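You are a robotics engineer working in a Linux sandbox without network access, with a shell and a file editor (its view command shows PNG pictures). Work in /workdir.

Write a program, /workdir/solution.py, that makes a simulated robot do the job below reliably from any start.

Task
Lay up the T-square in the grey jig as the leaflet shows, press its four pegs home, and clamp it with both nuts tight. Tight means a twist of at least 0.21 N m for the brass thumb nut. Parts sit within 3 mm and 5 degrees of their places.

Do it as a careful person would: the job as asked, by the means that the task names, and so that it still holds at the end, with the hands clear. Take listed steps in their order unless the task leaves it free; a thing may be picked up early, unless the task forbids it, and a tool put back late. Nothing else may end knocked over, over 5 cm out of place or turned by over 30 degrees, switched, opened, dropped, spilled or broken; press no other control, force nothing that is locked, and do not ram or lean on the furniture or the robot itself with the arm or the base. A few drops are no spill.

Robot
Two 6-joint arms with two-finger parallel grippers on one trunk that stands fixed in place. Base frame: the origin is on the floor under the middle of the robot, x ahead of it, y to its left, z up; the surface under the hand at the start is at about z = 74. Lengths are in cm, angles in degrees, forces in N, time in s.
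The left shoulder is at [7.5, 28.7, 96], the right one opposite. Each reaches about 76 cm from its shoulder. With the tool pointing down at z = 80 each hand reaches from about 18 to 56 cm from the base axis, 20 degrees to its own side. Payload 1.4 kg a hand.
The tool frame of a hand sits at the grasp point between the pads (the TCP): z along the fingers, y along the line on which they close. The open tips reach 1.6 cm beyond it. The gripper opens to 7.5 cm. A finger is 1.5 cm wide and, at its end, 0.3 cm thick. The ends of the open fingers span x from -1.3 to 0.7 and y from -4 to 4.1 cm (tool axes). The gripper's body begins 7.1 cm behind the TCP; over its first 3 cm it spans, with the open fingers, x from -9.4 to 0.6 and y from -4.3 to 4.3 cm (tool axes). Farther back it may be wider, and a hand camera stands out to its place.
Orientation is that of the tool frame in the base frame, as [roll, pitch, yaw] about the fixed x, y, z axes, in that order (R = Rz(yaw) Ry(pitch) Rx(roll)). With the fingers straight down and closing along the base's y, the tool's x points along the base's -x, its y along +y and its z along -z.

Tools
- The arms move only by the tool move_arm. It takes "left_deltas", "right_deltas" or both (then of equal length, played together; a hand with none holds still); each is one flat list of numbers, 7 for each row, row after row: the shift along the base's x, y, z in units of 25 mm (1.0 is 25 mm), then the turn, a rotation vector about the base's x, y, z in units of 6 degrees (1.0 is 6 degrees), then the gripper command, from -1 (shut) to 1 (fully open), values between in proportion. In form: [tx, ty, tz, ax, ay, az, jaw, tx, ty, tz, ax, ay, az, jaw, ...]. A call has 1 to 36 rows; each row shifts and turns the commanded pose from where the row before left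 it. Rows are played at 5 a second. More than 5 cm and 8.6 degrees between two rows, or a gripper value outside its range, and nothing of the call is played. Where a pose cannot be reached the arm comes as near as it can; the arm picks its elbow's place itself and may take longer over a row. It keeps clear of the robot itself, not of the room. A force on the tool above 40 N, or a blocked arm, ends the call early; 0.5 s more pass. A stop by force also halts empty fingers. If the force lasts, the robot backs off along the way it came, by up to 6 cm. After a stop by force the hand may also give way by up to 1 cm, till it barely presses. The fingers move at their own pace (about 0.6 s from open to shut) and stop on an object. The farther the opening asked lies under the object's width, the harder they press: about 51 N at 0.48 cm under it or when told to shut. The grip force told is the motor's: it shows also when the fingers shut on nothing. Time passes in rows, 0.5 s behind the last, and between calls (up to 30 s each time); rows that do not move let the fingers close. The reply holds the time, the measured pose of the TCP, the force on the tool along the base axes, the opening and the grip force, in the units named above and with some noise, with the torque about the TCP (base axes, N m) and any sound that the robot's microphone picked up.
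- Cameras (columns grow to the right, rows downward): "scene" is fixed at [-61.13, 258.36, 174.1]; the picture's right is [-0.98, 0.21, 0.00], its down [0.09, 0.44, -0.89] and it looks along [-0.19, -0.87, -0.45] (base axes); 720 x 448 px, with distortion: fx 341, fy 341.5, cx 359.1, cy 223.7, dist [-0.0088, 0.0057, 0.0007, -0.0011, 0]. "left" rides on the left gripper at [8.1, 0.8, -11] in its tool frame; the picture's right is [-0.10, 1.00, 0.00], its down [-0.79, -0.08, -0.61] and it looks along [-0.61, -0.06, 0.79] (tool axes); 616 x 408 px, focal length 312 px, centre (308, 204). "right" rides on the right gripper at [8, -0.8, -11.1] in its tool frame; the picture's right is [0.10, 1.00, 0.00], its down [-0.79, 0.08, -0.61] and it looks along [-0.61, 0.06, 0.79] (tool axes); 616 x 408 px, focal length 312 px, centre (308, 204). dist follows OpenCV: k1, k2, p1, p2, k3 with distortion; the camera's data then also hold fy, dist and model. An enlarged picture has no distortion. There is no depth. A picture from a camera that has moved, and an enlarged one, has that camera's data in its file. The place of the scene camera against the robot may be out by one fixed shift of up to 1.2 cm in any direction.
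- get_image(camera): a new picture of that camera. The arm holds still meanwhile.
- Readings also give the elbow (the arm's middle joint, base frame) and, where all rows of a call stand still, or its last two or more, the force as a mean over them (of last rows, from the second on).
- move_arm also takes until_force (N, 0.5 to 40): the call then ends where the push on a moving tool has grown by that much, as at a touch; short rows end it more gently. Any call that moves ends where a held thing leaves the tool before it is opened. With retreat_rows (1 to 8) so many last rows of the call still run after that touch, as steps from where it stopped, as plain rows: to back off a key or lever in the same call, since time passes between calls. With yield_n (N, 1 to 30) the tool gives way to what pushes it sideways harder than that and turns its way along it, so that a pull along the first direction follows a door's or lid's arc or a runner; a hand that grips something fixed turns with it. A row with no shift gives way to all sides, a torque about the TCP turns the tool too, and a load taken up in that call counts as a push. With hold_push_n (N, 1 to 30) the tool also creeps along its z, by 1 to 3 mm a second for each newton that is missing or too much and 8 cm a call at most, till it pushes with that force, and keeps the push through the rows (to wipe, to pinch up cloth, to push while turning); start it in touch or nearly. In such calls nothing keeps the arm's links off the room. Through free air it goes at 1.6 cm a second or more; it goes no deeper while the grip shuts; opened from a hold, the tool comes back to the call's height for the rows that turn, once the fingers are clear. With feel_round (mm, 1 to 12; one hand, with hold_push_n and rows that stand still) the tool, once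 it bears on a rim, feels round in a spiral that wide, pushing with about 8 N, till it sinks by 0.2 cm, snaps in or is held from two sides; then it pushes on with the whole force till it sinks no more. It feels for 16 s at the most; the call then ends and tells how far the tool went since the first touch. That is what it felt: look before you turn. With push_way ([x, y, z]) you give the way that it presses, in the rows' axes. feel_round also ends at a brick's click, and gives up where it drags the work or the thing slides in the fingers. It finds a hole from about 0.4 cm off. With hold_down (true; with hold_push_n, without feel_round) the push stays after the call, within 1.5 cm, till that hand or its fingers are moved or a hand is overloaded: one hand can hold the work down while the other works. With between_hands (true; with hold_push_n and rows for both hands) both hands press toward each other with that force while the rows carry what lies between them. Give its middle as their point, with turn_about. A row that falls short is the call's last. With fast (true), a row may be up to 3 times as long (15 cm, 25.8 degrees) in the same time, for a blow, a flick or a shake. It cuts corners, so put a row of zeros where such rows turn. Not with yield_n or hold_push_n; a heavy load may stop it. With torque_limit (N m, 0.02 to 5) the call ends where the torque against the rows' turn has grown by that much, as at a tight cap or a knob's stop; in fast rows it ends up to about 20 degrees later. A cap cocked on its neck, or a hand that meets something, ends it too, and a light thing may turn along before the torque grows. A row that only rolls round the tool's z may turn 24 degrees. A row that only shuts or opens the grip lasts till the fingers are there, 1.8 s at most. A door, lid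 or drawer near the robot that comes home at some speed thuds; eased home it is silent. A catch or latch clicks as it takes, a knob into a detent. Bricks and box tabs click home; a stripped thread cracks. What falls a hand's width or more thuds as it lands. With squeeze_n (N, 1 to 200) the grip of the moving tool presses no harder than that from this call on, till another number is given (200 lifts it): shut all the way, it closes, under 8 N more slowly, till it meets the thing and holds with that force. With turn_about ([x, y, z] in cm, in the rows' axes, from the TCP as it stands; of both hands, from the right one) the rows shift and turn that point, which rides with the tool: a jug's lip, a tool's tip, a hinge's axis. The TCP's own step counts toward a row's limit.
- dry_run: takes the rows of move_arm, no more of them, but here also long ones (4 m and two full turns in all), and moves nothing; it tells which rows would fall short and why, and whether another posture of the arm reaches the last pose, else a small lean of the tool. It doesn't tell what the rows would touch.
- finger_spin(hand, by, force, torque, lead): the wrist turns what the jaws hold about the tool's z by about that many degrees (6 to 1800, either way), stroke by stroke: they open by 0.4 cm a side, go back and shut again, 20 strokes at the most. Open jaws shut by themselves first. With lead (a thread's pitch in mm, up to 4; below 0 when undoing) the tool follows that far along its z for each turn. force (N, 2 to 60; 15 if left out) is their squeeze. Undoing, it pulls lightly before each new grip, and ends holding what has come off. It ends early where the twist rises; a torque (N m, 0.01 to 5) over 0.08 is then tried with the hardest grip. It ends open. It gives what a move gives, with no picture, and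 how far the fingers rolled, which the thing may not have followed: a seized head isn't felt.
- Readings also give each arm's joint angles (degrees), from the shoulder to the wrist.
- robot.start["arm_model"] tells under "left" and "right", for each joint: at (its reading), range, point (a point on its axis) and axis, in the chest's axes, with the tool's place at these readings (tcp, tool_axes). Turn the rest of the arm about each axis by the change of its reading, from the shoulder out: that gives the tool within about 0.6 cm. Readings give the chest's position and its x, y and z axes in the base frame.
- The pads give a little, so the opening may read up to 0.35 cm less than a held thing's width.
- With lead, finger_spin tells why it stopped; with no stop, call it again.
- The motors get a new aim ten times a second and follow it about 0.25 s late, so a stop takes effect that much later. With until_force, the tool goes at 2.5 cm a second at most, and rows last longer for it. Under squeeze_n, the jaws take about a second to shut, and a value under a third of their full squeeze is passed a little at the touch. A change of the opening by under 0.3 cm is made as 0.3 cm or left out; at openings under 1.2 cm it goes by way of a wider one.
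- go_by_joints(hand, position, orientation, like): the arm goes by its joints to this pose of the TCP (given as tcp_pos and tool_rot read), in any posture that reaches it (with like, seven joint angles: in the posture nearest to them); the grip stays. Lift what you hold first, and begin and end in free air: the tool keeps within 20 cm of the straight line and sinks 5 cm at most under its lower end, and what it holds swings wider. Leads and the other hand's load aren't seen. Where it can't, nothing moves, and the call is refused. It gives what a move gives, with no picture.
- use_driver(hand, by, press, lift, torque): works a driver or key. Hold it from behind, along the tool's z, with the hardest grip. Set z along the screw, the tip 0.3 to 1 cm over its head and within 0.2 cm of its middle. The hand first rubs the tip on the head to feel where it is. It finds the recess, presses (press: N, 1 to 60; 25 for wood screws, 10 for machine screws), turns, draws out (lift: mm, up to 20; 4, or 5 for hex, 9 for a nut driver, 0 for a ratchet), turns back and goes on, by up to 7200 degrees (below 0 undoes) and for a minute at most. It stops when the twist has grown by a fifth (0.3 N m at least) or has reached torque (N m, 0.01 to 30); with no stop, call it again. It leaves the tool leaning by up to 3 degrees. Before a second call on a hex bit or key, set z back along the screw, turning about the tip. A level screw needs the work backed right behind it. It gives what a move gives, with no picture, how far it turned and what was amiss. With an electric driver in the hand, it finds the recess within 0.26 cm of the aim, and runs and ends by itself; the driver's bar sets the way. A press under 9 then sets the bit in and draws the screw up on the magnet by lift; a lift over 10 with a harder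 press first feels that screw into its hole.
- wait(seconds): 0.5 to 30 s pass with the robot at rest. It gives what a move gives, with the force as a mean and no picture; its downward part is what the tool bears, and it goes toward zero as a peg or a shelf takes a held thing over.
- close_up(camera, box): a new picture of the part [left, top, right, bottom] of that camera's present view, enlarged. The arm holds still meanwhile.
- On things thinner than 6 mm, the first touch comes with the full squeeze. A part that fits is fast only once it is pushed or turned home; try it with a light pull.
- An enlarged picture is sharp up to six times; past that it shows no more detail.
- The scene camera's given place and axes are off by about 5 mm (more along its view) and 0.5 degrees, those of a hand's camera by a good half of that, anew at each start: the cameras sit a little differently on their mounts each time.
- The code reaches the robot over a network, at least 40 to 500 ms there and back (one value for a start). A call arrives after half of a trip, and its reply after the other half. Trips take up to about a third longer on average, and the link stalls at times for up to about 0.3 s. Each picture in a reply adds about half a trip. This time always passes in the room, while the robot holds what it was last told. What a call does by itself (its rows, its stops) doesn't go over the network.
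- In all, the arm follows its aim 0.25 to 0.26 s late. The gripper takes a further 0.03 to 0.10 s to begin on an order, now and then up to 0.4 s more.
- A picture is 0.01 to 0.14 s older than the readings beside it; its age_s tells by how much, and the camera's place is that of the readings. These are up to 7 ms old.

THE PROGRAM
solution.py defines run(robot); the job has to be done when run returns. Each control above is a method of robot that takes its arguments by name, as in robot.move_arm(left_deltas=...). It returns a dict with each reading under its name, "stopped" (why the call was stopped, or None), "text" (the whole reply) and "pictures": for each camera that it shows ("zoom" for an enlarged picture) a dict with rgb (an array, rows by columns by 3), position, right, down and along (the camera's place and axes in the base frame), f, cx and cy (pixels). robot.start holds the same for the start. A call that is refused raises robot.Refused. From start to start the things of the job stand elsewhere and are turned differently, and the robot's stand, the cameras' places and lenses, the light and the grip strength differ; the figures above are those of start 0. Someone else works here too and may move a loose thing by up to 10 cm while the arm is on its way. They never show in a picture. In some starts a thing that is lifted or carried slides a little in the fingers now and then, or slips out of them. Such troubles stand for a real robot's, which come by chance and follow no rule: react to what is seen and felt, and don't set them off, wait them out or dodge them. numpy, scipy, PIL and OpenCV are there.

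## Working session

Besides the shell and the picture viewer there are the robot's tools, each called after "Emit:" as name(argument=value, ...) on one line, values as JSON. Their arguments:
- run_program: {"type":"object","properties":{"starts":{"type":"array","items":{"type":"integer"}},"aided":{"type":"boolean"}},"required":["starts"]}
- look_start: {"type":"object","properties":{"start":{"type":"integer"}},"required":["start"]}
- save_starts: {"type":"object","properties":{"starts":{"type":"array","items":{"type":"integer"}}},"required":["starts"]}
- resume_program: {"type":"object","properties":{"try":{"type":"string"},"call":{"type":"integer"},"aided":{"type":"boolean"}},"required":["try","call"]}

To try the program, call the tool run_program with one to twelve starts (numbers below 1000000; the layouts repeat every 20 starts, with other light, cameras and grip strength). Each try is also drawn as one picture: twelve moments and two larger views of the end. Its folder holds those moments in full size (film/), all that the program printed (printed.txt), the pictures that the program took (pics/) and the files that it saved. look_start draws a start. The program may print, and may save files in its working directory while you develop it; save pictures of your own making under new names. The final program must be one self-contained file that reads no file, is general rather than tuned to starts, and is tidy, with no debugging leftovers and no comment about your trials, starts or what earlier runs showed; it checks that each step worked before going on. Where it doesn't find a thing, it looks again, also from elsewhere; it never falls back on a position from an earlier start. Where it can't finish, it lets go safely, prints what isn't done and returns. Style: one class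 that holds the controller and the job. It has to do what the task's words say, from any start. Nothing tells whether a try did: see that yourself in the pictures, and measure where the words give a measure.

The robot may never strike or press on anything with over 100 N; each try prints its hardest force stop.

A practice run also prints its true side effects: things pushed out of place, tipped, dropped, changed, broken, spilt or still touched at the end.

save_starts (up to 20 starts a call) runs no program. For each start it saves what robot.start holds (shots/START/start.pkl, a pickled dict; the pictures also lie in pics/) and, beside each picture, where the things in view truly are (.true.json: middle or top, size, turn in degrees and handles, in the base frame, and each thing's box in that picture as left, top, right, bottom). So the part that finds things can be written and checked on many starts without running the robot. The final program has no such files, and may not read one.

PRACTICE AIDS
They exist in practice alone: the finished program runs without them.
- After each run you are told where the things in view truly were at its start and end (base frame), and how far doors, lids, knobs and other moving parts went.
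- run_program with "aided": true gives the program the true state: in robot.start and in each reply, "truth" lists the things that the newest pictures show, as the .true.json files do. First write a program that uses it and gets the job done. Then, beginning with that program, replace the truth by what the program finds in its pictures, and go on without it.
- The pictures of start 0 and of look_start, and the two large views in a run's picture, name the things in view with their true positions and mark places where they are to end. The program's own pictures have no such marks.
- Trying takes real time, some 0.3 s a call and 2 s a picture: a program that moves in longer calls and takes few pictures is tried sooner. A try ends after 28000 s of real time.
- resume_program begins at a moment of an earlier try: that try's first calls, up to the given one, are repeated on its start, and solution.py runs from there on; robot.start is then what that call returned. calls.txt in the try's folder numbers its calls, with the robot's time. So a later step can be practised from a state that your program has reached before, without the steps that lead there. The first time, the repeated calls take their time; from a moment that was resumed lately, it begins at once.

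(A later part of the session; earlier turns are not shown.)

View /workdir/runs/002_start1/pics/000_left.png

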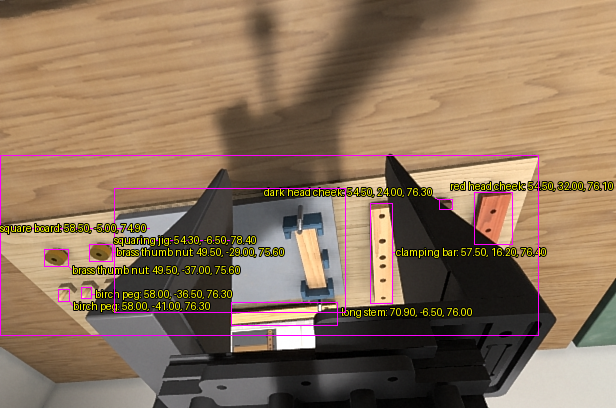

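View /workdir/runs/002_start1/pics/000_scene.png

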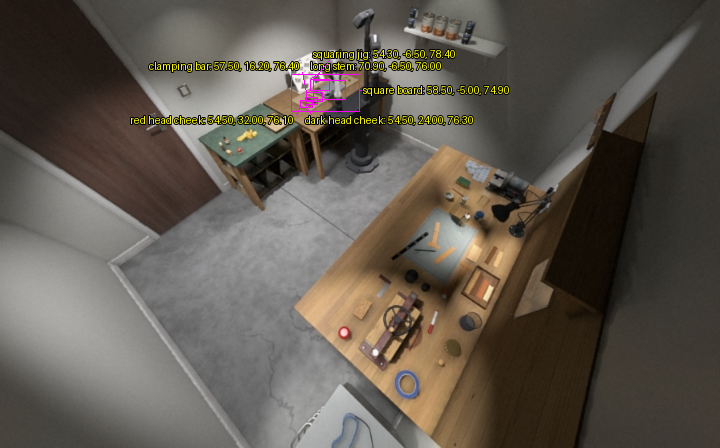

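```bash
cd /workdir; python3 -c "
import json,pickle
for s in range(20):
    T={}
    for c in ['scene','left','right']:
        for t in json.load(open(f'shots/{s}/pics/000_{c}.true.json'))['things']:
            T[(t['name'],tuple(t['centre']))]=t
    d=pickle.load(open(f'shots/{s}/start.pkl','rb'))
    print('==',s,d['left_tcp_pos'],d['right_tcp_pos'],d['chest position'],d['pictures']['left']['f'],d['pictures']['right']['f'],d['pictures']['scene']['position'])
    for k in sorted(T):
        t=T[k]; print('   ',t['name'],t['centre'],t['size'],t['yaw'],t['foot_top_z'], [ (kk,t[kk]) for kk in t if kk not in ('name','centre','size','yaw','foot_top_z','tilt','box')])
"
```

```text
== 0 [25.45, 10.34, 102.26] [24.7, -48.2, 99.81] [0.01, -0.01, 95.99] 312.4 312.4 [-61.13 258.36 174.1 ]
    birch peg [58.0, -41.0, 76.3] [0.8, 0.8, 2.9] -90.0 [74.9, 77.8] []
    birch peg [58.0, -36.5, 76.3] [0.8, 0.8, 2.9] -90.0 [74.9, 77.8] []
    birch peg [58.0, -32.0, 76.3] [0.8, 0.8, 2.9] -90.0 [74.9, 77.8] []
    birch peg [58.0, -27.5, 76.3] [0.8, 0.8, 2.9] -90.0 [74.9, 77.8] []
    brass thumb nut [49.5, -37.0, 75.6] [3.0, 3.0, 1.5] -90.0 [74.9, 76.4] []
    brass thumb nut [49.5, -29.0, 75.6] [3.0, 3.0, 1.5] -90.0 [74.9, 76.4] []
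    clamping bar [57.5, 16.2, 76.4] [3.0, 22.4, 1.2] -90.0 [75.8, 77.0] []
    dark head cheek [54.5, 24.0, 76.3] [3.8, 15.2, 1.0] -90.0 [75.8, 76.7] []
    filler block [67.5, -37.0, 76.0] [3.8, 5.7, 0.5] -90.0 [75.8, 76.3] []
    filler block [67.5, -29.0, 76.0] [3.8, 5.7, 0.5] -90.0 [75.8, 76.3] []
    long stem [70.9, -6.5, 76.0] [28.0, 3.8, 0.5] -90.0 [75.8, 76.3] []
    red head cheek [54.5, 32.0, 76.1] [3.8, 15.2, 0.6] -90.0 [75.8, 76.4] []
    squaring jig [54.3, -6.5, 78.4] [32.0, 22.8, 7.1] -90.0 [74.9, 82.0] []
== 1 [25.74, 9.09, 99.92] [24.75, -48.16, 96.66] [-0.0, -0.01, 95.99] 312.4 312.4 [-148.15  189.7   223.51]
    birch peg [58.0, -41.0, 76.3] [0.8, 0.8, 2.9] -90.0 [74.9, 77.8] []
    birch peg [58.0, -36.5, 76.3] [0.8, 0.8, 2.9] -90.0 [74.9, 77.8] []
    brass thumb nut [49.5, -37.0, 75.6] [3.0, 3.0, 1.5] -90.0 [74.9, 76.4] []
    brass thumb nut [49.5, -29.0, 75.6] [3.0, 3.0, 1.5] -90.0 [74.9, 76.4] []
    clamping bar [57.5, 16.2, 76.4] [3.0, 22.4, 1.2] -90.0 [75.8, 77.0] []
    dark head cheek [54.5, 24.0, 76.3] [3.8, 15.2, 1.0] -90.0 [75.8, 76.7] []
    filler block [67.5, -37.0, 76.0] [3.8, 5.7, 0.5] -90.0 [75.8, 76.3] []
    long stem [70.9, -6.5, 76.0] [28.0, 3.8, 0.5] -90.0 [75.8, 76.3] []
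    red head cheek [54.5, 32.0, 76.1] [3.8, 15.2, 0.6] -90.0 [75.8, 76.4] []
    square board [58.5, -5.0, 74.9] [84.0, 32.0, 1.9] -90.0 [74.0, 75.9] []
    squaring jig [54.3, -6.5, 78.4] [32.0, 22.8, 7.1] -90.0 [74.9, 82.0] []
== 2 [26.53, 6.84, 99.16] [24.7, -48.36, 101.44] [-0.01, 0.01, 96.0] 312.4 312.4 [-82.36 258.28 165.64]
    birch peg [58.0, -41.0, 76.3] [0.8, 0.8, 2.9] -90.0 [74.9, 77.8] []
    birch peg [58.0, -36.5, 76.3] [0.8, 0.8, 2.9] -90.0 [74.9, 77.8] []
    birch peg [58.0, -32.0, 76.3] [0.8, 0.8, 2.9] -90.0 [74.9, 77.8] []
    birch peg [58.0, -27.5, 76.3] [0.8, 0.8, 2.9] -90.0 [74.9, 77.8] []
    brass thumb nut [49.5, -37.0, 75.6] [3.0, 3.0, 1.5] -90.0 [74.9, 76.4] []
    brass thumb nut [49.5, -29.0, 75.6] [3.0, 3.0, 1.5] -90.0 [74.9, 76.4] []
    clamping bar [57.5, 16.2, 76.4] [3.0, 22.4, 1.2] -90.0 [75.8, 77.0] []
    dark head cheek [54.5, 24.0, 76.3] [3.8, 15.2, 1.0] -90.0 [75.8, 76.7] []
    filler block [67.5, -37.0, 76.0] [3.8, 5.7, 0.5] -90.0 [75.8, 76.3] []
    filler block [67.5, -29.0, 76.0] [3.8, 5.7, 0.5] -90.0 [75.8, 76.3] []
    long stem [70.9, -6.5, 76.0] [28.0, 3.8, 0.5] -90.0 [75.8, 76.3] []
    red head cheek [54.5, 32.0, 76.1] [3.8, 15.2, 0.6] -90.0 [75.8, 76.4] []
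    square board [58.5, -5.0, 74.9] [84.0, 32.0, 1.9] -90.0 [74.0, 75.9] []
    squaring jig [54.3, -6.5, 78.4] [32.0, 22.8, 7.1] -90.0 [74.9, 82.0] []
== 3 [31.28, 11.08, 96.98] [24.79, -48.14, 96.71] [0.01, 0.0, 96.0] 312.4 312.4 [-133.8   250.62  127.78]
    birch peg [58.0, -41.0, 76.3] [0.8, 0.8, 2.9] -90.0 [74.9, 77.8] []
    birch peg [58.0, -36.5, 76.3] [0.8, 0.8, 2.9] -90.0 [74.9, 77.8] []
    birch peg [58.0, -32.0, 76.3] [0.8, 0.8, 2.9] -90.0 [74.9, 77.8] []
    birch peg [58.0, -27.5, 76.3] [0.8, 0.8, 2.9] -90.0 [74.9, 77.8] []
    brass thumb nut [49.5, -37.0, 75.6] [3.0, 3.0, 1.5] -90.0 [74.9, 76.4] []
    brass thumb nut [49.5, -29.0, 75.6] [3.0, 3.0, 1.5] -90.0 [74.9, 76.4] []
    clamping bar [57.5, 16.2, 76.4] [3.0, 22.4, 1.2] -90.0 [75.8, 77.0] []
    dark head cheek [54.5, 24.0, 76.3] [3.8, 15.2, 1.0] -90.0 [75.8, 76.7] []
    filler block [67.5, -37.0, 76.0] [3.8, 5.7, 0.5] -90.0 [75.8, 76.3] []
    filler block [67.5, -29.0, 76.0] [3.8, 5.7, 0.5] -90.0 [75.8, 76.3] []
    long stem [70.9, -6.5, 76.0] [28.0, 3.8, 0.5] -90.0 [75.8, 76.3] []
    red head cheek [54.5, 32.0, 76.1] [3.8, 15.2, 0.6] -90.0 [75.8, 76.4] []
    square board [58.5, -5.0, 74.9] [84.0, 32.0, 1.9] -90.0 [74.0, 75.9] []
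    squaring jig [54.3, -6.5, 78.4] [32.0, 22.8, 7.1] -90.0 [74.9, 82.0] []
== 4 [31.61, 11.47, 96.94] [24.83, -48.45, 96.88] [-0.02, -0.0, 96.0] 312.4 312.4 [-154.75  178.17  228.12]
    birch peg [58.0, -41.0, 76.3] [0.8, 0.8, 2.9] -90.0 [74.9, 77.8] []
    birch peg [58.0, -36.5, 76.3] [0.8, 0.8, 2.9] -90.0 [74.9, 77.8] []
    birch peg [58.0, -32.0, 76.3] [0.8, 0.8, 2.9] -90.0 [74.9, 77.8] []
    birch peg [58.0, -27.5, 76.3] [0.8, 0.8, 2.9] -90.0 [74.9, 77.8] []
    brass thumb nut [49.5, -37.0, 75.6] [3.0, 3.0, 1.5] -90.0 [74.9, 76.4] []
    brass thumb nut [49.5, -29.0, 75.6] [3.0, 3.0, 1.5] -90.0 [74.9, 76.4] []
    clamping bar [57.5, 16.2, 76.4] [3.0, 22.4, 1.2] -90.0 [75.8, 77.0] []
    dark head cheek [54.5, 24.0, 76.3] [3.8, 15.2, 1.0] -90.0 [75.8, 76.7] []
    filler block [67.5, -37.0, 76.0] [3.8, 5.7, 0.5] -90.0 [75.8, 76.3] []
    filler block [67.5, -29.0, 76.0] [3.8, 5.7, 0.5] -90.0 [75.8, 76.3] []
    long stem [70.9, -6.5, 76.0] [28.0, 3.8, 0.5] -90.0 [75.8, 76.3] []
    red head cheek [54.5, 32.0, 76.1] [3.8, 15.2, 0.6] -90.0 [75.8, 76.4] []
    square board [58.5, -5.0, 74.9] [84.0, 32.0, 1.9] -90.0 [74.0, 75.9] []
    squaring jig [54.3, -6.5, 78.4] [32.0, 22.8, 7.1] -90.0 [74.9, 82.0] []
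== 5 [31.45, 11.66, 96.95] [24.73, -48.51, 96.77] [0.01, -0.02, 95.99] 312.4 312.4 [-124.2   247.02  157.95]
    birch peg [58.0, -41.0, 76.3] [0.8, 0.8, 2.9] -90.0 [74.9, 77.8] []
    birch peg [58.0, -36.5, 76.3] [0.8, 0.8, 2.9] -90.0 [74.9, 77.8] []
    birch peg [58.0, -32.0, 76.3] [0.8, 0.8, 2.9] -90.0 [74.9, 77.8] []
    birch peg [58.0, -27.5, 76.3] [0.8, 0.8, 2.9] -90.0 [74.9, 77.8] []
    brass thumb nut [49.5, -37.0, 75.6] [3.0, 3.0, 1.5] -90.0 [74.9, 76.4] []
    brass thumb nut [49.5, -29.0, 75.6] [3.0, 3.0, 1.5] -90.0 [74.9, 76.4] []
    clamping bar [57.5, 16.2, 76.4] [3.0, 22.4, 1.2] -90.0 [75.8, 77.0] []
    dark head cheek [54.5, 24.0, 76.3] [3.8, 15.2, 1.0] -90.0 [75.8, 76.7] []
    filler block [67.5, -37.0, 76.0] [3.8, 5.7, 0.5] -90.0 [75.8, 76.3] []
    filler block [67.5, -29.0, 76.0] [3.8, 5.7, 0.5] -90.0 [75.8, 76.3] []
    long stem [70.9, -6.5, 76.0] [28.0, 3.8, 0.5] -90.0 [75.8, 76.3] []
    red head cheek [54.5, 32.0, 76.1] [3.8, 15.2, 0.6] -90.0 [75.8, 76.4] []
    square board [58.5, -5.0, 74.9] [84.0, 32.0, 1.9] -90.0 [74.0, 75.9] []
    squaring jig [54.3, -6.5, 78.4] [32.0, 22.8, 7.1] -90.0 [74.9, 82.0] []
== 6 [30.82, 12.27, 97.06] [24.47, -48.04, 96.79] [0.01, -0.0, 96.01] 312.4 312.4 [-123.31  249.06  153.88]
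    birch peg [58.0, -41.0, 76.3] [0.8, 0.8, 2.9] -90.0 [74.9, 77.8] []
    birch peg [58.0, -36.5, 76.3] [0.8, 0.8, 2.9] -90.0 [74.9, 77.8] []
    birch peg [58.0, -32.0, 76.3] [0.8, 0.8, 2.9] -90.0 [74.9, 77.8] []
    birch peg [58.0, -27.5, 76.3] [0.8, 0.8, 2.9] -90.0 [74.9, 77.8] []
    brass thumb nut [49.5, -37.0, 75.6] [3.0, 3.0, 1.5] -90.0 [74.9, 76.4] []
    brass thumb nut [49.5, -29.0, 75.6] [3.0, 3.0, 1.5] -90.0 [74.9, 76.4] []
    clamping bar [57.5, 16.2, 76.4] [3.0, 22.4, 1.2] -90.0 [75.8, 77.0] []
    dark head cheek [54.5, 24.0, 76.3] [3.8, 15.2, 1.0] -90.0 [75.8, 76.7] []
    filler block [67.5, -37.0, 76.0] [3.8, 5.7, 0.5] -90.0 [75.8, 76.3] []
    filler block [67.5, -29.0, 76.0] [3.8, 5.7, 0.5] -90.0 [75.8, 76.3] []
    long stem [70.9, -6.5, 76.0] [28.0, 3.8, 0.5] -90.0 [75.8, 76.3] []
    red head cheek [54.5, 32.0, 76.1] [3.8, 15.2, 0.6] -90.0 [75.8, 76.4] []
    square board [58.5, -5.0, 74.9] [84.0, 32.0, 1.9] -90.0 [74.0, 75.9] []
    squaring jig [54.3, -6.5, 78.4] [32.0, 22.8, 7.1] -90.0 [74.9, 82.0] []
== 7 [26.51, 8.12, 102.42] [24.14, -47.92, 101.98] [0.01, -0.02, 96.02] 312.4 312.4 [  3.44  -0.28 148.22]
    birch peg [58.0, -41.0, 76.3] [0.8, 0.8, 2.9] -90.0 [74.9, 77.8] []
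    birch peg [58.0, -36.5, 76.3] [0.8, 0.8, 2.9] -90.0 [74.9, 77.8] []
    birch peg [58.0, -32.0, 76.3] [0.8, 0.8, 2.9] -90.0 [74.9, 77.8] []
    birch peg [58.0, -27.5, 76.3] [0.8, 0.8, 2.9] -90.0 [74.9, 77.8] []
    brass thumb nut [49.5, -37.0, 75.6] [3.0, 3.0, 1.5] -90.0 [74.9, 76.4] []
    brass thumb nut [49.5, -29.0, 75.6] [3.0, 3.0, 1.5] -90.0 [74.9, 76.4] []
    clamping bar [57.5, 16.2, 76.4] [3.0, 22.4, 1.2] -90.0 [75.8, 77.0] []
    dark head cheek [54.5, 24.0, 76.3] [3.8, 15.2, 1.0] -90.0 [75.8, 76.7] []
    filler block [67.5, -37.0, 76.0] [3.8, 5.7, 0.5] -90.0 [75.8, 76.3] []
    filler block [67.5, -29.0, 76.0] [3.8, 5.7, 0.5] -90.0 [75.8, 76.3] []
    long stem [70.9, -6.5, 76.0] [28.0, 3.8, 0.5] -90.0 [75.8, 76.3] []
    red head cheek [54.5, 32.0, 76.1] [3.8, 15.2, 0.6] -90.0 [75.8, 76.4] []
    square board [58.5, -5.0, 74.9] [84.0, 32.0, 1.9] -90.0 [74.0, 75.9] []
    squaring jig [54.3, -6.5, 78.4] [32.0, 22.8, 7.1] -90.0 [74.9, 82.0] []
== 8 [25.67, 9.44, 101.07] [24.77, -48.5, 100.1] [0.01, 0.01, 96.0] 312.4 312.4 [-63.84 234.6  215.17]
    birch peg [58.0, -41.0, 76.3] [0.8, 0.8, 2.9] -90.0 [74.9, 77.8] []
    birch peg [58.0, -36.5, 76.3] [0.8, 0.8, 2.9] -90.0 [74.9, 77.8] []
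    birch peg [58.0, -32.0, 76.3] [0.8, 0.8, 2.9] -90.0 [74.9, 77.8] []
    brass thumb nut [49.5, -37.0, 75.6] [3.0, 3.0, 1.5] -90.0 [74.9, 76.4] []
    brass thumb nut [49.5, -29.0, 75.6] [3.0, 3.0, 1.5] -90.0 [74.9, 76.4] []
    clamping bar [57.5, 16.2, 76.4] [3.0, 22.4, 1.2] -90.0 [75.8, 77.0] []
    dark head cheek [54.5, 24.0, 76.3] [3.8, 15.2, 1.0] -90.0 [75.8, 76.7] []
    filler block [67.5, -37.0, 76.0] [3.8, 5.7, 0.5] -90.0 [75.8, 76.3] []
    filler block [67.5, -29.0, 76.0] [3.8, 5.7, 0.5] -90.0 [75.8, 76.3] []
    long stem [70.9, -6.5, 76.0] [28.0, 3.8, 0.5] -90.0 [75.8, 76.3] []
    red head cheek [54.5, 32.0, 76.1] [3.8, 15.2, 0.6] -90.0 [75.8, 76.4] []
    square board [58.5, -5.0, 74.9] [84.0, 32.0, 1.9] -90.0 [74.0, 75.9] []
    squaring jig [54.3, -6.5, 78.4] [32.0, 22.8, 7.1] -90.0 [74.9, 82.0] []
== 9 [30.79, 12.5, 97.0] [24.48, -48.31, 96.84] [-0.0, -0.0, 96.0] 312.4 312.4 [-79.31 257.66 168.78]
    birch peg [58.0, -41.0, 76.3] [0.8, 0.8, 2.9] -90.0 [74.9, 77.8] []
    birch peg [58.0, -36.5, 76.3] [0.8, 0.8, 2.9] -90.0 [74.9, 77.8] []
    birch peg [58.0, -32.0, 76.3] [0.8, 0.8, 2.9] -90.0 [74.9, 77.8] []
    birch peg [58.0, -27.5, 76.3] [0.8, 0.8, 2.9] -90.0 [74.9, 77.8] []
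    brass thumb nut [49.5, -37.0, 75.6] [3.0, 3.0, 1.5] -90.0 [74.9, 76.4] []
    brass thumb nut [49.5, -29.0, 75.6] [3.0, 3.0, 1.5] -90.0 [74.9, 76.4] []
    clamping bar [57.5, 16.2, 76.4] [3.0, 22.4, 1.2] -90.0 [75.8, 77.0] []
    dark head cheek [54.5, 24.0, 76.3] [3.8, 15.2, 1.0] -90.0 [75.8, 76.7] []
    filler block [67.5, -37.0, 76.0] [3.8, 5.7, 0.5] -90.0 [75.8, 76.3] []
    filler block [67.5, -29.0, 76.0] [3.8, 5.7, 0.5] -90.0 [75.8, 76.3] []
    long stem [70.9, -6.5, 76.0] [28.0, 3.8, 0.5] -90.0 [75.8, 76.3] []
    red head cheek [54.5, 32.0, 76.1] [3.8, 15.2, 0.6] -90.0 [75.8, 76.4] []
    square board [58.5, -5.0, 74.9] [84.0, 32.0, 1.9] -90.0 [74.0, 75.9] []
    squaring jig [54.3, -6.5, 78.4] [32.0, 22.8, 7.1] -90.0 [74.9, 82.0] []
== 10 [30.78, 12.32, 96.98] [24.62, -48.28, 96.88] [-0.0, 0.01, 96.02] 312.4 312.4 [-74.04 245.37 196.25]
    birch peg [58.0, -41.0, 76.3] [0.8, 0.8, 2.9] -90.0 [74.9, 77.8] []
    birch peg [58.0, -36.5, 76.3] [0.8, 0.8, 2.9] -90.0 [74.9, 77.8] []
    birch peg [58.0, -32.0, 76.3] [0.8, 0.8, 2.9] -90.0 [74.9, 77.8] []
    birch peg [58.0, -27.5, 76.3] [0.8, 0.8, 2.9] -90.0 [74.9, 77.8] []
    brass thumb nut [49.5, -37.0, 75.6] [3.0, 3.0, 1.5] -90.0 [74.9, 76.4] []
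    brass thumb nut [49.5, -29.0, 75.6] [3.0, 3.0, 1.5] -90.0 [74.9, 76.4] []
    clamping bar [57.5, 16.2, 76.4] [3.0, 22.4, 1.2] -90.0 [75.8, 77.0] []
    dark head cheek [54.5, 24.0, 76.3] [3.8, 15.2, 1.0] -90.0 [75.8, 76.7] []
    filler block [67.5, -37.0, 76.0] [3.8, 5.7, 0.5] -90.0 [75.8, 76.3] []
    filler block [67.5, -29.0, 76.0] [3.8, 5.7, 0.5] -90.0 [75.8, 76.3] []
    long stem [70.9, -6.5, 76.0] [28.0, 3.8, 0.5] -90.0 [75.8, 76.3] []
    red head cheek [54.5, 32.0, 76.1] [3.8, 15.2, 0.6] -90.0 [75.8, 76.4] []
    square board [58.5, -5.0, 74.9] [84.0, 32.0, 1.9] -90.0 [74.0, 75.9] []
    squaring jig [54.3, -6.5, 78.4] [32.0, 22.8, 7.1] -90.0 [74.9, 82.0] []
== 11 [26.45, 7.27, 97.02] [24.8, -48.35, 102.89] [0.0, -0.0, 95.99] 312.4 312.4 [-138.85  247.43  130.81]
    birch peg [58.0, -41.0, 76.3] [0.8, 0.8, 2.9] -90.0 [74.9, 77.8] []
    birch peg [58.0, -36.5, 76.3] [0.8, 0.8, 2.9] -90.0 [74.9, 77.8] []
    birch peg [58.0, -32.0, 76.3] [0.8, 0.8, 2.9] -90.0 [74.9, 77.8] []
    brass thumb nut [49.5, -37.0, 75.6] [3.0, 3.0, 1.5] -90.0 [74.9, 76.4] []
    brass thumb nut [49.5, -29.0, 75.6] [3.0, 3.0, 1.5] -90.0 [74.9, 76.4] []
    clamping bar [57.5, 16.2, 76.4] [3.0, 22.4, 1.2] -90.0 [75.8, 77.0] []
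    dark head cheek [54.5, 24.0, 76.3] [3.8, 15.2, 1.0] -90.0 [75.8, 76.7] []
    filler block [67.5, -37.0, 76.0] [3.8, 5.7, 0.5] -90.0 [75.8, 76.3] []
    filler block [67.5, -29.0, 76.0] [3.8, 5.7, 0.5] -90.0 [75.8, 76.3] []
    long stem [70.9, -6.5, 76.0] [28.0, 3.8, 0.5] -90.0 [75.8, 76.3] []
    red head cheek [54.5, 32.0, 76.1] [3.8, 15.2, 0.6] -90.0 [75.8, 76.4] []
    square board [58.5, -5.0, 74.9] [84.0, 32.0, 1.9] -90.0 [74.0, 75.9] []
    squaring jig [54.3, -6.5, 78.4] [32.0, 22.8, 7.1] -90.0 [74.9, 82.0] []
== 12 [24.96, 10.65, 101.86] [24.72, -48.14, 96.82] [-0.01, 0.0, 96.0] 312.4 312.4 [-101.74  240.88  191.26]
    birch peg [58.0, -41.0, 76.3] [0.8, 0.8, 2.9] -90.0 [74.9, 77.8] []
    birch peg [58.0, -36.5, 76.3] [0.8, 0.8, 2.9] -90.0 [74.9, 77.8] []
    birch peg [58.0, -32.0, 76.3] [0.8, 0.8, 2.9] -90.0 [74.9, 77.8] []
    brass thumb nut [49.5, -37.0, 75.6] [3.0, 3.0, 1.5] -90.0 [74.9, 76.4] []
    brass thumb nut [49.5, -29.0, 75.6] [3.0, 3.0, 1.5] -90.0 [74.9, 76.4] []
    clamping bar [57.5, 16.2, 76.4] [3.0, 22.4, 1.2] -90.0 [75.8, 77.0] []
    dark head cheek [54.5, 24.0, 76.3] [3.8, 15.2, 1.0] -90.0 [75.8, 76.7] []
    filler block [67.5, -37.0, 76.0] [3.8, 5.7, 0.5] -90.0 [75.8, 76.3] []
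    filler block [67.5, -29.0, 76.0] [3.8, 5.7, 0.5] -90.0 [75.8, 76.3] []
    long stem [70.9, -6.5, 76.0] [28.0, 3.8, 0.5] -90.0 [75.8, 76.3] []
    red head cheek [54.5, 32.0, 76.1] [3.8, 15.2, 0.6] -90.0 [75.8, 76.4] []
    squaring jig [54.3, -6.5, 78.4] [32.0, 22.8, 7.1] -90.0 [74.9, 82.0] []
== 13 [26.76, 6.21, 96.99] [24.71, -48.44, 96.82] [-0.01, -0.01, 96.01] 312.4 312.4 [-78.39 239.02 205.17]
    birch peg [58.0, -41.0, 76.3] [0.8, 0.8, 2.9] -90.0 [74.9, 77.8] []
    birch peg [58.0, -36.5, 76.3] [0.8, 0.8, 2.9] -90.0 [74.9, 77.8] []
    brass thumb nut [49.5, -37.0, 75.6] [3.0, 3.0, 1.5] -90.0 [74.9, 76.4] []
    brass thumb nut [49.5, -29.0, 75.6] [3.0, 3.0, 1.5] -90.0 [74.9, 76.4] []
    clamping bar [57.5, 16.2, 76.4] [3.0, 22.4, 1.2] -90.0 [75.8, 77.0] []
    dark head cheek [54.5, 24.0, 76.3] [3.8, 15.2, 1.0] -90.0 [75.8, 76.7] []
    filler block [67.5, -37.0, 76.0] [3.8, 5.7, 0.5] -90.0 [75.8, 76.3] []
    filler block [67.5, -29.0, 76.0] [3.8, 5.7, 0.5] -90.0 [75.8, 76.3] []
    long stem [70.9, -6.5, 76.0] [28.0, 3.8, 0.5] -90.0 [75.8, 76.3] []
    red head cheek [54.5, 32.0, 76.1] [3.8, 15.2, 0.6] -90.0 [75.8, 76.4] []
    square board [58.5, -5.0, 74.9] [84.0, 32.0, 1.9] -90.0 [74.0, 75.9] []
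    squaring jig [54.3, -6.5, 78.4] [32.0, 22.8, 7.1] -90.0 [74.9, 82.0] []
== 14 [26.18, 8.46, 99.58] [24.78, -48.45, 96.75] [0.01, 0.0, 96.01] 312.4 312.4 [-112.08  251.35  160.44]
    birch peg [58.0, -41.0, 76.3] [0.8, 0.8, 2.9] -90.0 [74.9, 77.8] []
    birch peg [58.0, -36.5, 76.3] [0.8, 0.8, 2.9] -90.0 [74.9, 77.8] []
    birch peg [58.0, -32.0, 76.3] [0.8, 0.8, 2.9] -90.0 [74.9, 77.8] []
    brass thumb nut [49.5, -37.0, 75.6] [3.0, 3.0, 1.5] -90.0 [74.9, 76.4] []
    brass thumb nut [49.5, -29.0, 75.6] [3.0, 3.0, 1.5] -90.0 [74.9, 76.4] []
    clamping bar [57.5, 16.2, 76.4] [3.0, 22.4, 1.2] -90.0 [75.8, 77.0] []
    dark head cheek [54.5, 24.0, 76.3] [3.8, 15.2, 1.0] -90.0 [75.8, 76.7] []
    filler block [67.5, -37.0, 76.0] [3.8, 5.7, 0.5] -90.0 [75.8, 76.3] []
    filler block [67.5, -29.0, 76.0] [3.8, 5.7, 0.5] -90.0 [75.8, 76.3] []
    long stem [70.9, -6.5, 76.0] [28.0, 3.8, 0.5] -90.0 [75.8, 76.3] []
    red head cheek [54.5, 32.0, 76.1] [3.8, 15.2, 0.6] -90.0 [75.8, 76.4] []
    square board [58.5, -5.0, 74.9] [84.0, 32.0, 1.9] -90.0 [74.0, 75.9] []
    squaring jig [54.3, -6.5, 78.4] [32.0, 22.8, 7.1] -90.0 [74.9, 82.0] []
== 15 [25.57, 9.08, 101.93] [24.69, -48.22, 97.09] [0.0, 0.01, 96.0] 312.4 312.4 [-123.26  254.26  134.18]
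    birch peg [58.0, -41.0, 76.3] [0.8, 0.8, 2.9] -90.0 [74.9, 77.8] []
    birch peg [58.0, -36.5, 76.3] [0.8, 0.8, 2.9] -90.0 [74.9, 77.8] []
    birch peg [58.0, -32.0, 76.3] [0.8, 0.8, 2.9] -90.0 [74.9, 77.8] []
    birch peg [58.0, -27.5, 76.3] [0.8, 0.8, 2.9] -90.0 [74.9, 77.8] []
    brass thumb nut [49.5, -37.0, 75.6] [3.0, 3.0, 1.5] -90.0 [74.9, 76.4] []
    brass thumb nut [49.5, -29.0, 75.6] [3.0, 3.0, 1.5] -90.0 [74.9, 76.4] []
    clamping bar [57.5, 16.2, 76.4] [3.0, 22.4, 1.2] -90.0 [75.8, 77.0] []
    dark head cheek [54.5, 24.0, 76.3] [3.8, 15.2, 1.0] -90.0 [75.8, 76.7] []
    filler block [67.5, -37.0, 76.0] [3.8, 5.7, 0.5] -90.0 [75.8, 76.3] []
    long stem [70.9, -6.5, 76.0] [28.0, 3.8, 0.5] -90.0 [75.8, 76.3] []
    red head cheek [54.5, 32.0, 76.1] [3.8, 15.2, 0.6] -90.0 [75.8, 76.4] []
    square board [58.5, -5.0, 74.9] [84.0, 32.0, 1.9] -90.0 [74.0, 75.9] []
    squaring jig [54.3, -6.5, 78.4] [32.0, 22.8, 7.1] -90.0 [74.9, 82.0] []
== 16 [26.76, 6.11, 97.03] [24.61, -48.36, 96.86] [0.0, 0.0, 96.0] 312.4 312.4 [  3.38  -0.7  148.19]
    birch peg [58.0, -41.0, 76.3] [0.8, 0.8, 2.9] -90.0 [74.9, 77.8] []
    birch peg [58.0, -36.5, 76.3] [0.8, 0.8, 2.9] -90.0 [74.9, 77.8] []
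    birch peg [58.0, -32.0, 76.3] [0.8, 0.8, 2.9] -90.0 [74.9, 77.8] []
    brass thumb nut [49.5, -37.0, 75.6] [3.0, 3.0, 1.5] -90.0 [74.9, 76.4] []
    brass thumb nut [49.5, -29.0, 75.6] [3.0, 3.0, 1.5] -90.0 [74.9, 76.4] []
    clamping bar [57.5, 16.2, 76.4] [3.0, 22.4, 1.2] -90.0 [75.8, 77.0] []
    dark head cheek [54.5, 24.0, 76.3] [3.8, 15.2, 1.0] -90.0 [75.8, 76.7] []
    filler block [67.5, -37.0, 76.0] [3.8, 5.7, 0.5] -90.0 [75.8, 76.3] []
    filler block [67.5, -29.0, 76.0] [3.8, 5.7, 0.5] -90.0 [75.8, 76.3] []
    long stem [70.9, -6.5, 76.0] [28.0, 3.8, 0.5] -90.0 [75.8, 76.3] []
    red head cheek [54.5, 32.0, 76.1] [3.8, 15.2, 0.6] -90.0 [75.8, 76.4] []
    square board [58.5, -5.0, 74.9] [84.0, 32.0, 1.9] -90.0 [74.0, 75.9] []
    squaring jig [54.3, -6.5, 78.4] [32.0, 22.8, 7.1] -90.0 [74.9, 82.0] []
== 17 [32.08, 9.88, 96.99] [24.79, -48.17, 101.74] [0.01, -0.01, 95.99] 312.4 312.4 [-103.63  257.3   151.68]
    birch peg [58.0, -41.0, 76.3] [0.8, 0.8, 2.9] -90.0 [74.9, 77.8] []
    birch peg [58.0, -36.5, 76.3] [0.8, 0.8, 2.9] -90.0 [74.9, 77.8] []
    birch peg [58.0, -32.0, 76.3] [0.8, 0.8, 2.9] -90.0 [74.9, 77.8] []
    birch peg [58.0, -27.5, 76.3] [0.8, 0.8, 2.9] -90.0 [74.9, 77.8] []
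    brass thumb nut [49.5, -37.0, 75.6] [3.0, 3.0, 1.5] -90.0 [74.9, 76.4] []
    brass thumb nut [49.5, -29.0, 75.6] [3.0, 3.0, 1.5] -90.0 [74.9, 76.4] []
    clamping bar [57.5, 16.2, 76.4] [3.0, 22.4, 1.2] -90.0 [75.8, 77.0] []
    dark head cheek [54.5, 24.0, 76.3] [3.8, 15.2, 1.0] -90.0 [75.8, 76.7] []
    filler block [67.5, -37.0, 76.0] [3.8, 5.7, 0.5] -90.0 [75.8, 76.3] []
    filler block [67.5, -29.0, 76.0] [3.8, 5.7, 0.5] -90.0 [75.8, 76.3] []
    long stem [70.9, -6.5, 76.0] [28.0, 3.8, 0.5] -90.0 [75.8, 76.3] []
    red head cheek [54.5, 32.0, 76.1] [3.8, 15.2, 0.6] -90.0 [75.8, 76.4] []
    square board [58.5, -5.0, 74.9] [84.0, 32.0, 1.9] -90.0 [74.0, 75.9] []
    squaring jig [54.3, -6.5, 78.4] [32.0, 22.8, 7.1] -90.0 [74.9, 82.0] []
== 18 [31.71, 9.73, 97.08] [24.84, -48.54, 96.78] [-0.0, 0.01, 96.0] 312.4 312.4 [-176.55  202.16  176.22]
    birch peg [58.0, -41.0, 76.3] [0.8, 0.8, 2.9] -90.0 [74.9, 77.8] []
    birch peg [58.0, -36.5, 76.3] [0.8, 0.8, 2.9] -90.0 [74.9, 77.8] []
    birch peg [58.0, -32.0, 76.3] [0.8, 0.8, 2.9] -90.0 [74.9, 77.8] []
    birch peg [58.0, -27.5, 76.3] [0.8, 0.8, 2.9] -90.0 [74.9, 77.8] []
    brass thumb nut [49.5, -37.0, 75.6] [3.0, 3.0, 1.5] -90.0 [74.9, 76.4] []
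    brass thumb nut [49.5, -29.0, 75.6] [3.0, 3.0, 1.5] -90.0 [74.9, 76.4] []
    clamping bar [57.5, 16.2, 76.4] [3.0, 22.4, 1.2] -90.0 [75.8, 77.0] []
    dark head cheek [54.5, 24.0, 76.3] [3.8, 15.2, 1.0] -90.0 [75.8, 76.7] []
    filler block [67.5, -37.0, 76.0] [3.8, 5.7, 0.5] -90.0 [75.8, 76.3] []
    long stem [70.9, -6.5, 76.0] [28.0, 3.8, 0.5] -90.0 [75.8, 76.3] []
    red head cheek [54.5, 32.0, 76.1] [3.8, 15.2, 0.6] -90.0 [75.8, 76.4] []
    square board [58.5, -5.0, 74.9] [84.0, 32.0, 1.9] -90.0 [74.0, 75.9] []
    squaring jig [54.3, -6.5, 78.4] [32.0, 22.8, 7.1] -90.0 [74.9, 82.0] []
== 19 [26.25, 6.93, 97.14] [24.71, -48.21, 99.21] [-0.01, -0.01, 96.0] 312.4 312.4 [-54.64 259.74 172.13]
    birch peg [58.0, -41.0, 76.3] [0.8, 0.8, 2.9] -90.0 [74.9, 77.8] []
    birch peg [58.0, -36.5, 76.3] [0.8, 0.8, 2.9] -90.0 [74.9, 77.8] []
    birch peg [58.0, -32.0, 76.3] [0.8, 0.8, 2.9] -90.0 [74.9, 77.8] []
    brass thumb nut [49.5, -37.0, 75.6] [3.0, 3.0, 1.5] -90.0 [74.9, 76.4] []
    brass thumb nut [49.5, -29.0, 75.6] [3.0, 3.0, 1.5] -90.0 [74.9, 76.4] []
    clamping bar [57.5, 16.2, 76.4] [3.0, 22.4, 1.2] -90.0 [75.8, 77.0] []
    dark head cheek [54.5, 24.0, 76.3] [3.8, 15.2, 1.0] -90.0 [75.8, 76.7] []
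    filler block [67.5, -37.0, 76.0] [3.8, 5.7, 0.5] -90.0 [75.8, 76.3] []
    filler block [67.5, -29.0, 76.0] [3.8, 5.7, 0.5] -90.0 [75.8, 76.3] []
    long stem [70.9, -6.5, 76.0] [28.0, 3.8, 0.5] -90.0 [75.8, 76.3] []
    red head cheek [54.5, 32.0, 76.1] [3.8, 15.2, 0.6] -90.0 [75.8, 76.4] []
    square board [58.5, -5.0, 74.9] [84.0, 32.0, 1.9] -90.0 [74.0, 75.9] []
    squaring jig [54.3, -6.5, 78.4] [32.0, 22.8, 7.1] -90.0 [74.9, 82.0] []
```

```bash
cd /workdir; mkdir -p v; python3 -c "
import pickle,cv2,numpy as np
for s in (7,16):
    d=pickle.load(open(f'shots/{s}/start.pkl','rb'))
    p=d['pictures']['scene']; print({k:v for k,v in p.items() if k!='rgb'})
    cv2.imwrite(f'v/scene{s}.png',cv2.resize(p['rgb'][:,:,::-1],None,fx=2,fy=2,interpolation=cv2.INTER_CUBIC))
ims=[]
for s in range(20):
    d=pickle.load(open(f'shots/{s}/start.pkl','rb'))
    ims.append(cv2.resize(d['pictures']['left']['rgb'][:,:,::-1],None,fx=.65,fy=.65,interpolation=cv2.INTER_AREA))
cv2.imwrite('v/lefts.png',np.vstack([np.hstack(ims[i*4:i*4+4]) for i in range(5)]))
"
```

```text
{'position': array([  3.44,  -0.28, 148.22]), 'right': array([-0.0357, -0.9994,  0.    ]), 'down': array([-0.8232,  0.0294, -0.5669]), 'along': array([ 0.5666, -0.0203, -0.8238]), 'f': 337.0, 'cx': 359.1, 'cy': 223.7, 'fy': 337.5, 'dist': array([-0.0088,  0.0057,  0.0007, -0.0011,  0.    ]), 'model': 'radial', 'age_s': 0.111}
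{'position': array([  3.38,  -0.7 , 148.19]), 'right': array([-0.0883, -0.9961,  0.    ]), 'down': array([-0.8231,  0.073 , -0.5632]), 'along': array([ 0.561 , -0.0497, -0.8263]), 'f': 345.5, 'cx': 359.1, 'cy': 223.7, 'fy': 346.0, 'dist': array([-0.0088,  0.0057,  0.0007, -0.0011,  0.    ]), 'model': 'radial', 'age_s': 0.026}
```

View /workdir/v/scene7.png

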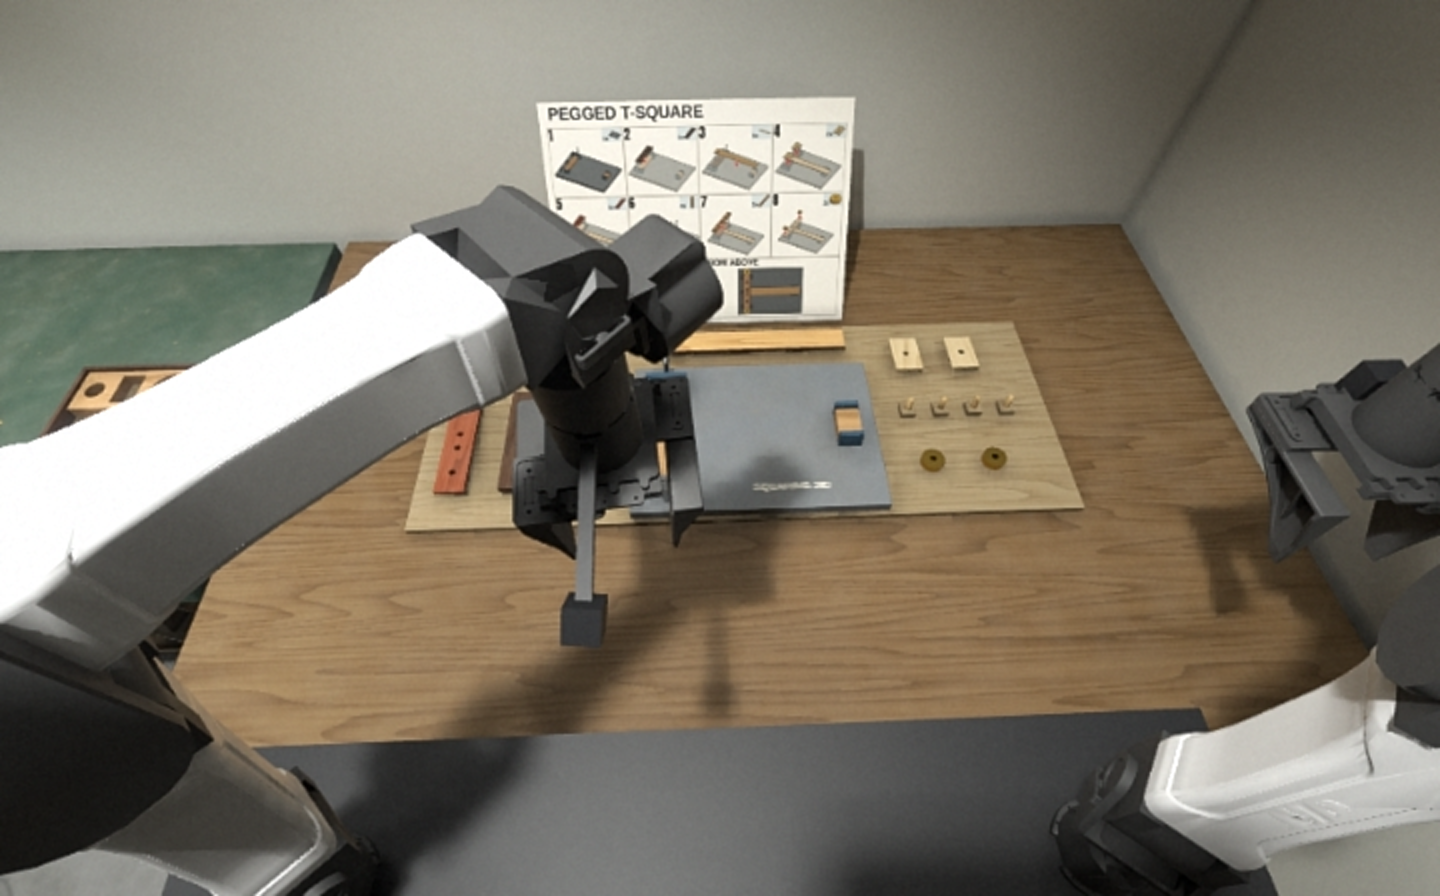

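View /workdir/v/lefts.png

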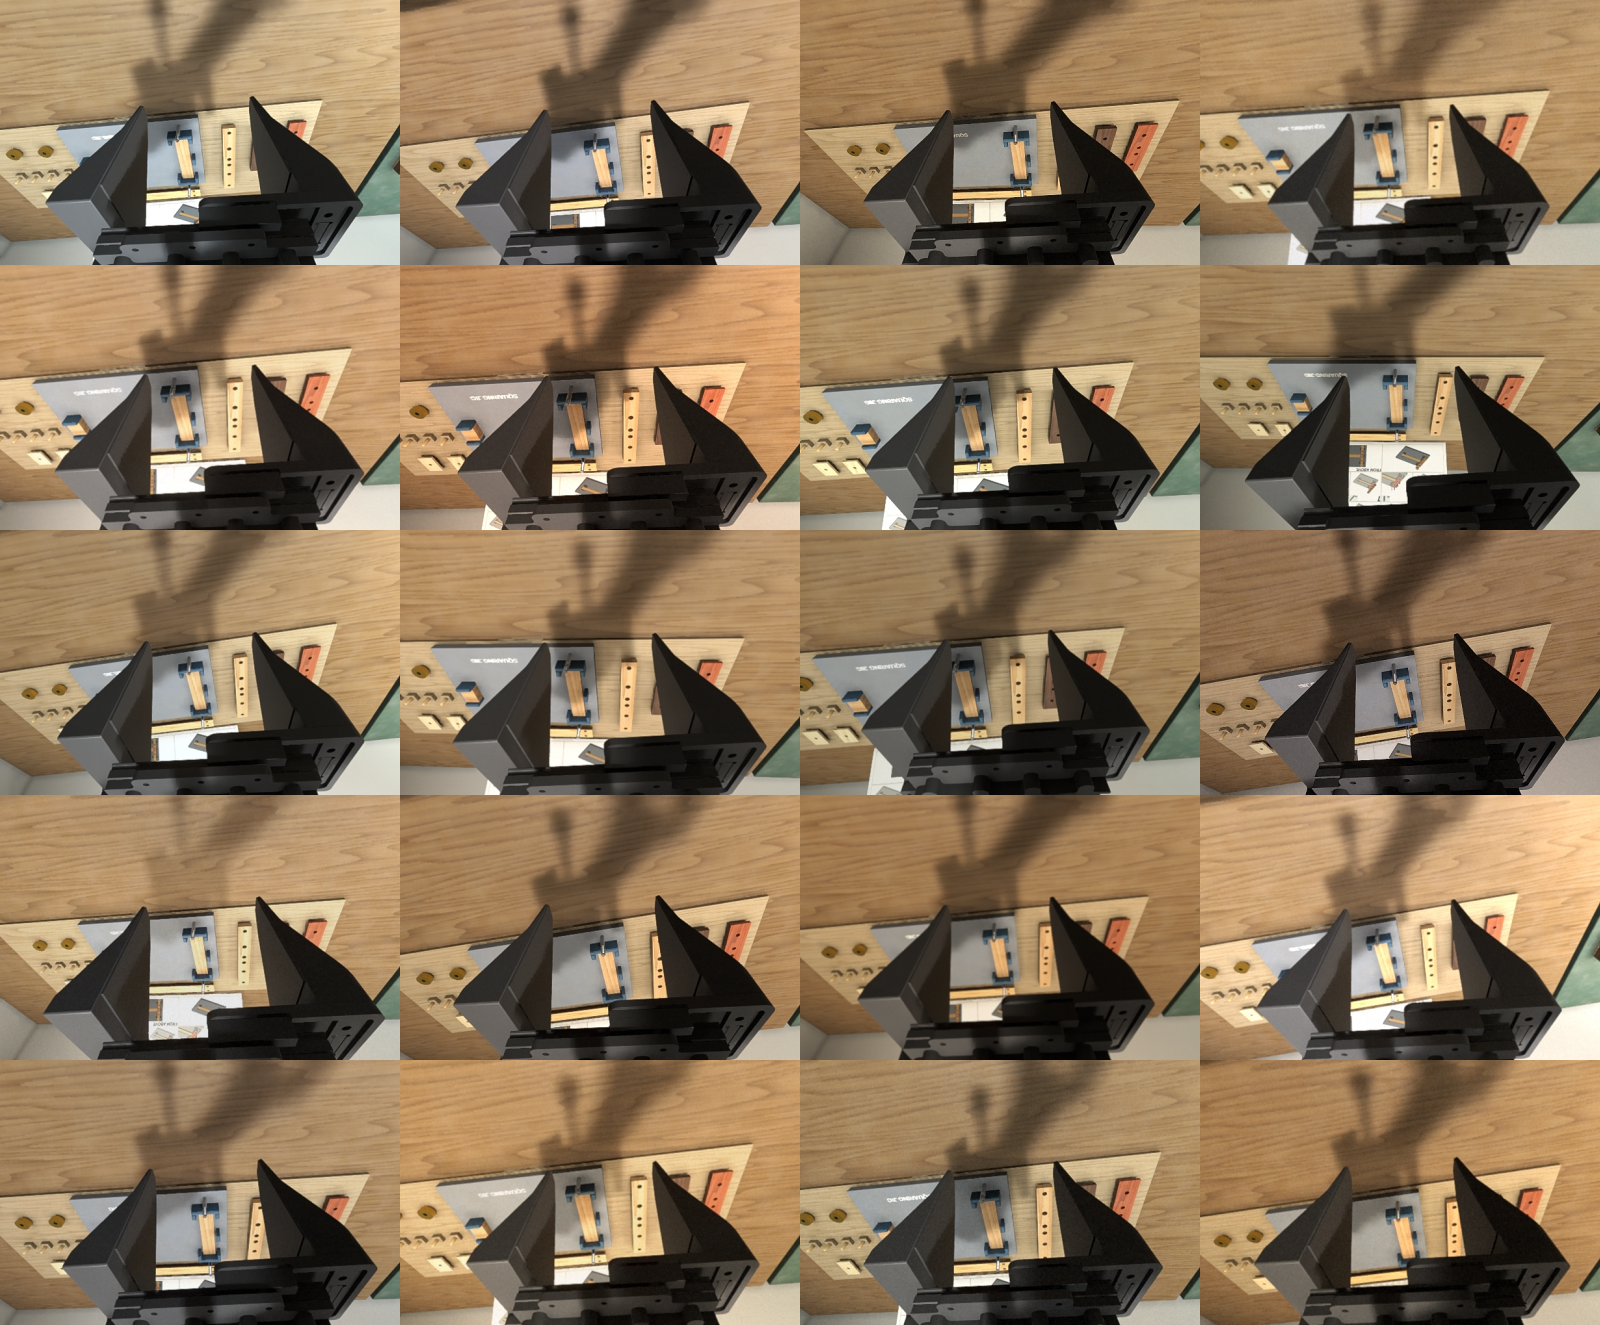

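```bash
cd /workdir; cat > lib0.py <<'EOF'
import numpy as np, cv2, pickle
from scipy.spatial.transform import Rotation as Rot
def rpy(a): return Rot.from_euler('xyz', a, degrees=True).as_matrix()
DOWN = np.diag([-1.,1.,-1.])
def Rz(a): return Rot.from_euler('z',a,degrees=True).as_matrix()
def Ry(a): return Rot.from_euler('y',a,degrees=True).as_matrix()
def Rx(a): return Rot.from_euler('x',a,degrees=True).as_matrix()
class X:
    def __init__(s,robot):
        s.r=robot; s.last=robot.start; s.jaw={'left':1,'right':1}; s.log=[]
    def pose(s,h): return np.array(s.last[h+'_tcp_pos']), rpy(s.last[h+'_tool_rot'])
    def rows(s,h,p,R,step=2.5,ang=6,frm=None):
        p0,R0=frm or s.pose(h)
        d=np.array(p)-p0; rv=Rot.from_matrix(R@R0.T).as_rotvec(degrees=True)
        n=int(max(1,np.ceil(np.linalg.norm(d)/step),np.ceil(np.linalg.norm(rv)/ang)))
        return [list(d/n/2.5)+list(rv/n/6)+[s.jaw[h]] for _ in range(n)]
    def go(s,h,p,R,**k):
        rows=s.rows(h,p,R)
        for i in range(0,len(rows),36):
            s.last=s.r.move_arm(**{h+'_deltas':[float(x) for r in rows[i:i+36] for x in r]},**k)
        print(h,'->',np.round(p,2),'got',s.last[h+'_tcp_pos'],s.last[h+'_tool_rot'],s.last[h+'_wrist_force'],s.last['stopped'],s.last['t'],list(s.last['pictures']))
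    def pic(s,cam,box=None,tag=''):
        r=s.r.get_image(camera=cam) if box is None else s.r.close_up(camera=cam,box=box)
        p=r['pictures'][cam if box is None else 'zoom']
        s.log.append((tag,cam,box,p,{k:v for k,v in r.items() if k!='pictures'},{k:v for k,v in s.last.items() if k!='pictures'}))
        return p
    def save(s): pickle.dump(s.log,open('log.pkl','wb'))
EOF
cat lib0.py > solution.py; cat >> solution.py <<'EOF'
def run(robot):
    x=X(robot)
    x.go('left',[30,42,100],DOWN)
    print(x.last['text'])
    p=x.pic('scene')
    print(x.log[-1][4]['text'])
    x.pic('scene',[260,40,440,170])
    print(x.log[-1][4]['text'], {k:(v if k!='rgb' else v.shape) for k,v in x.log[-1][3].items()})
    x.pic('scene',[265,58,355,132])
    x.pic('scene',[345,58,435,132])
    x.pic('scene',[265,110,435,165])
    x.pic('scene',[195,150,375,270])
    x.pic('scene',[370,150,550,270])
    x.go('left',[48,0,105],Ry(-40)@DOWN)
    x.pic('left')
    x.go('left',[60,-3,105],Ry(-60)@DOWN)
    x.pic('left')
    x.pic('left',[100,0,500,260])
    x.go('left',[52,6,92],DOWN)
    x.pic('left')
    x.pic('left',[158,60,458,260])
    x.go('left',[52,24,92],DOWN)
    x.pic('left')
    x.go('right',[52,-33,92],DOWN)
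    x.pic('right')
    x.save()
EOF
```

```text
(no output)
```

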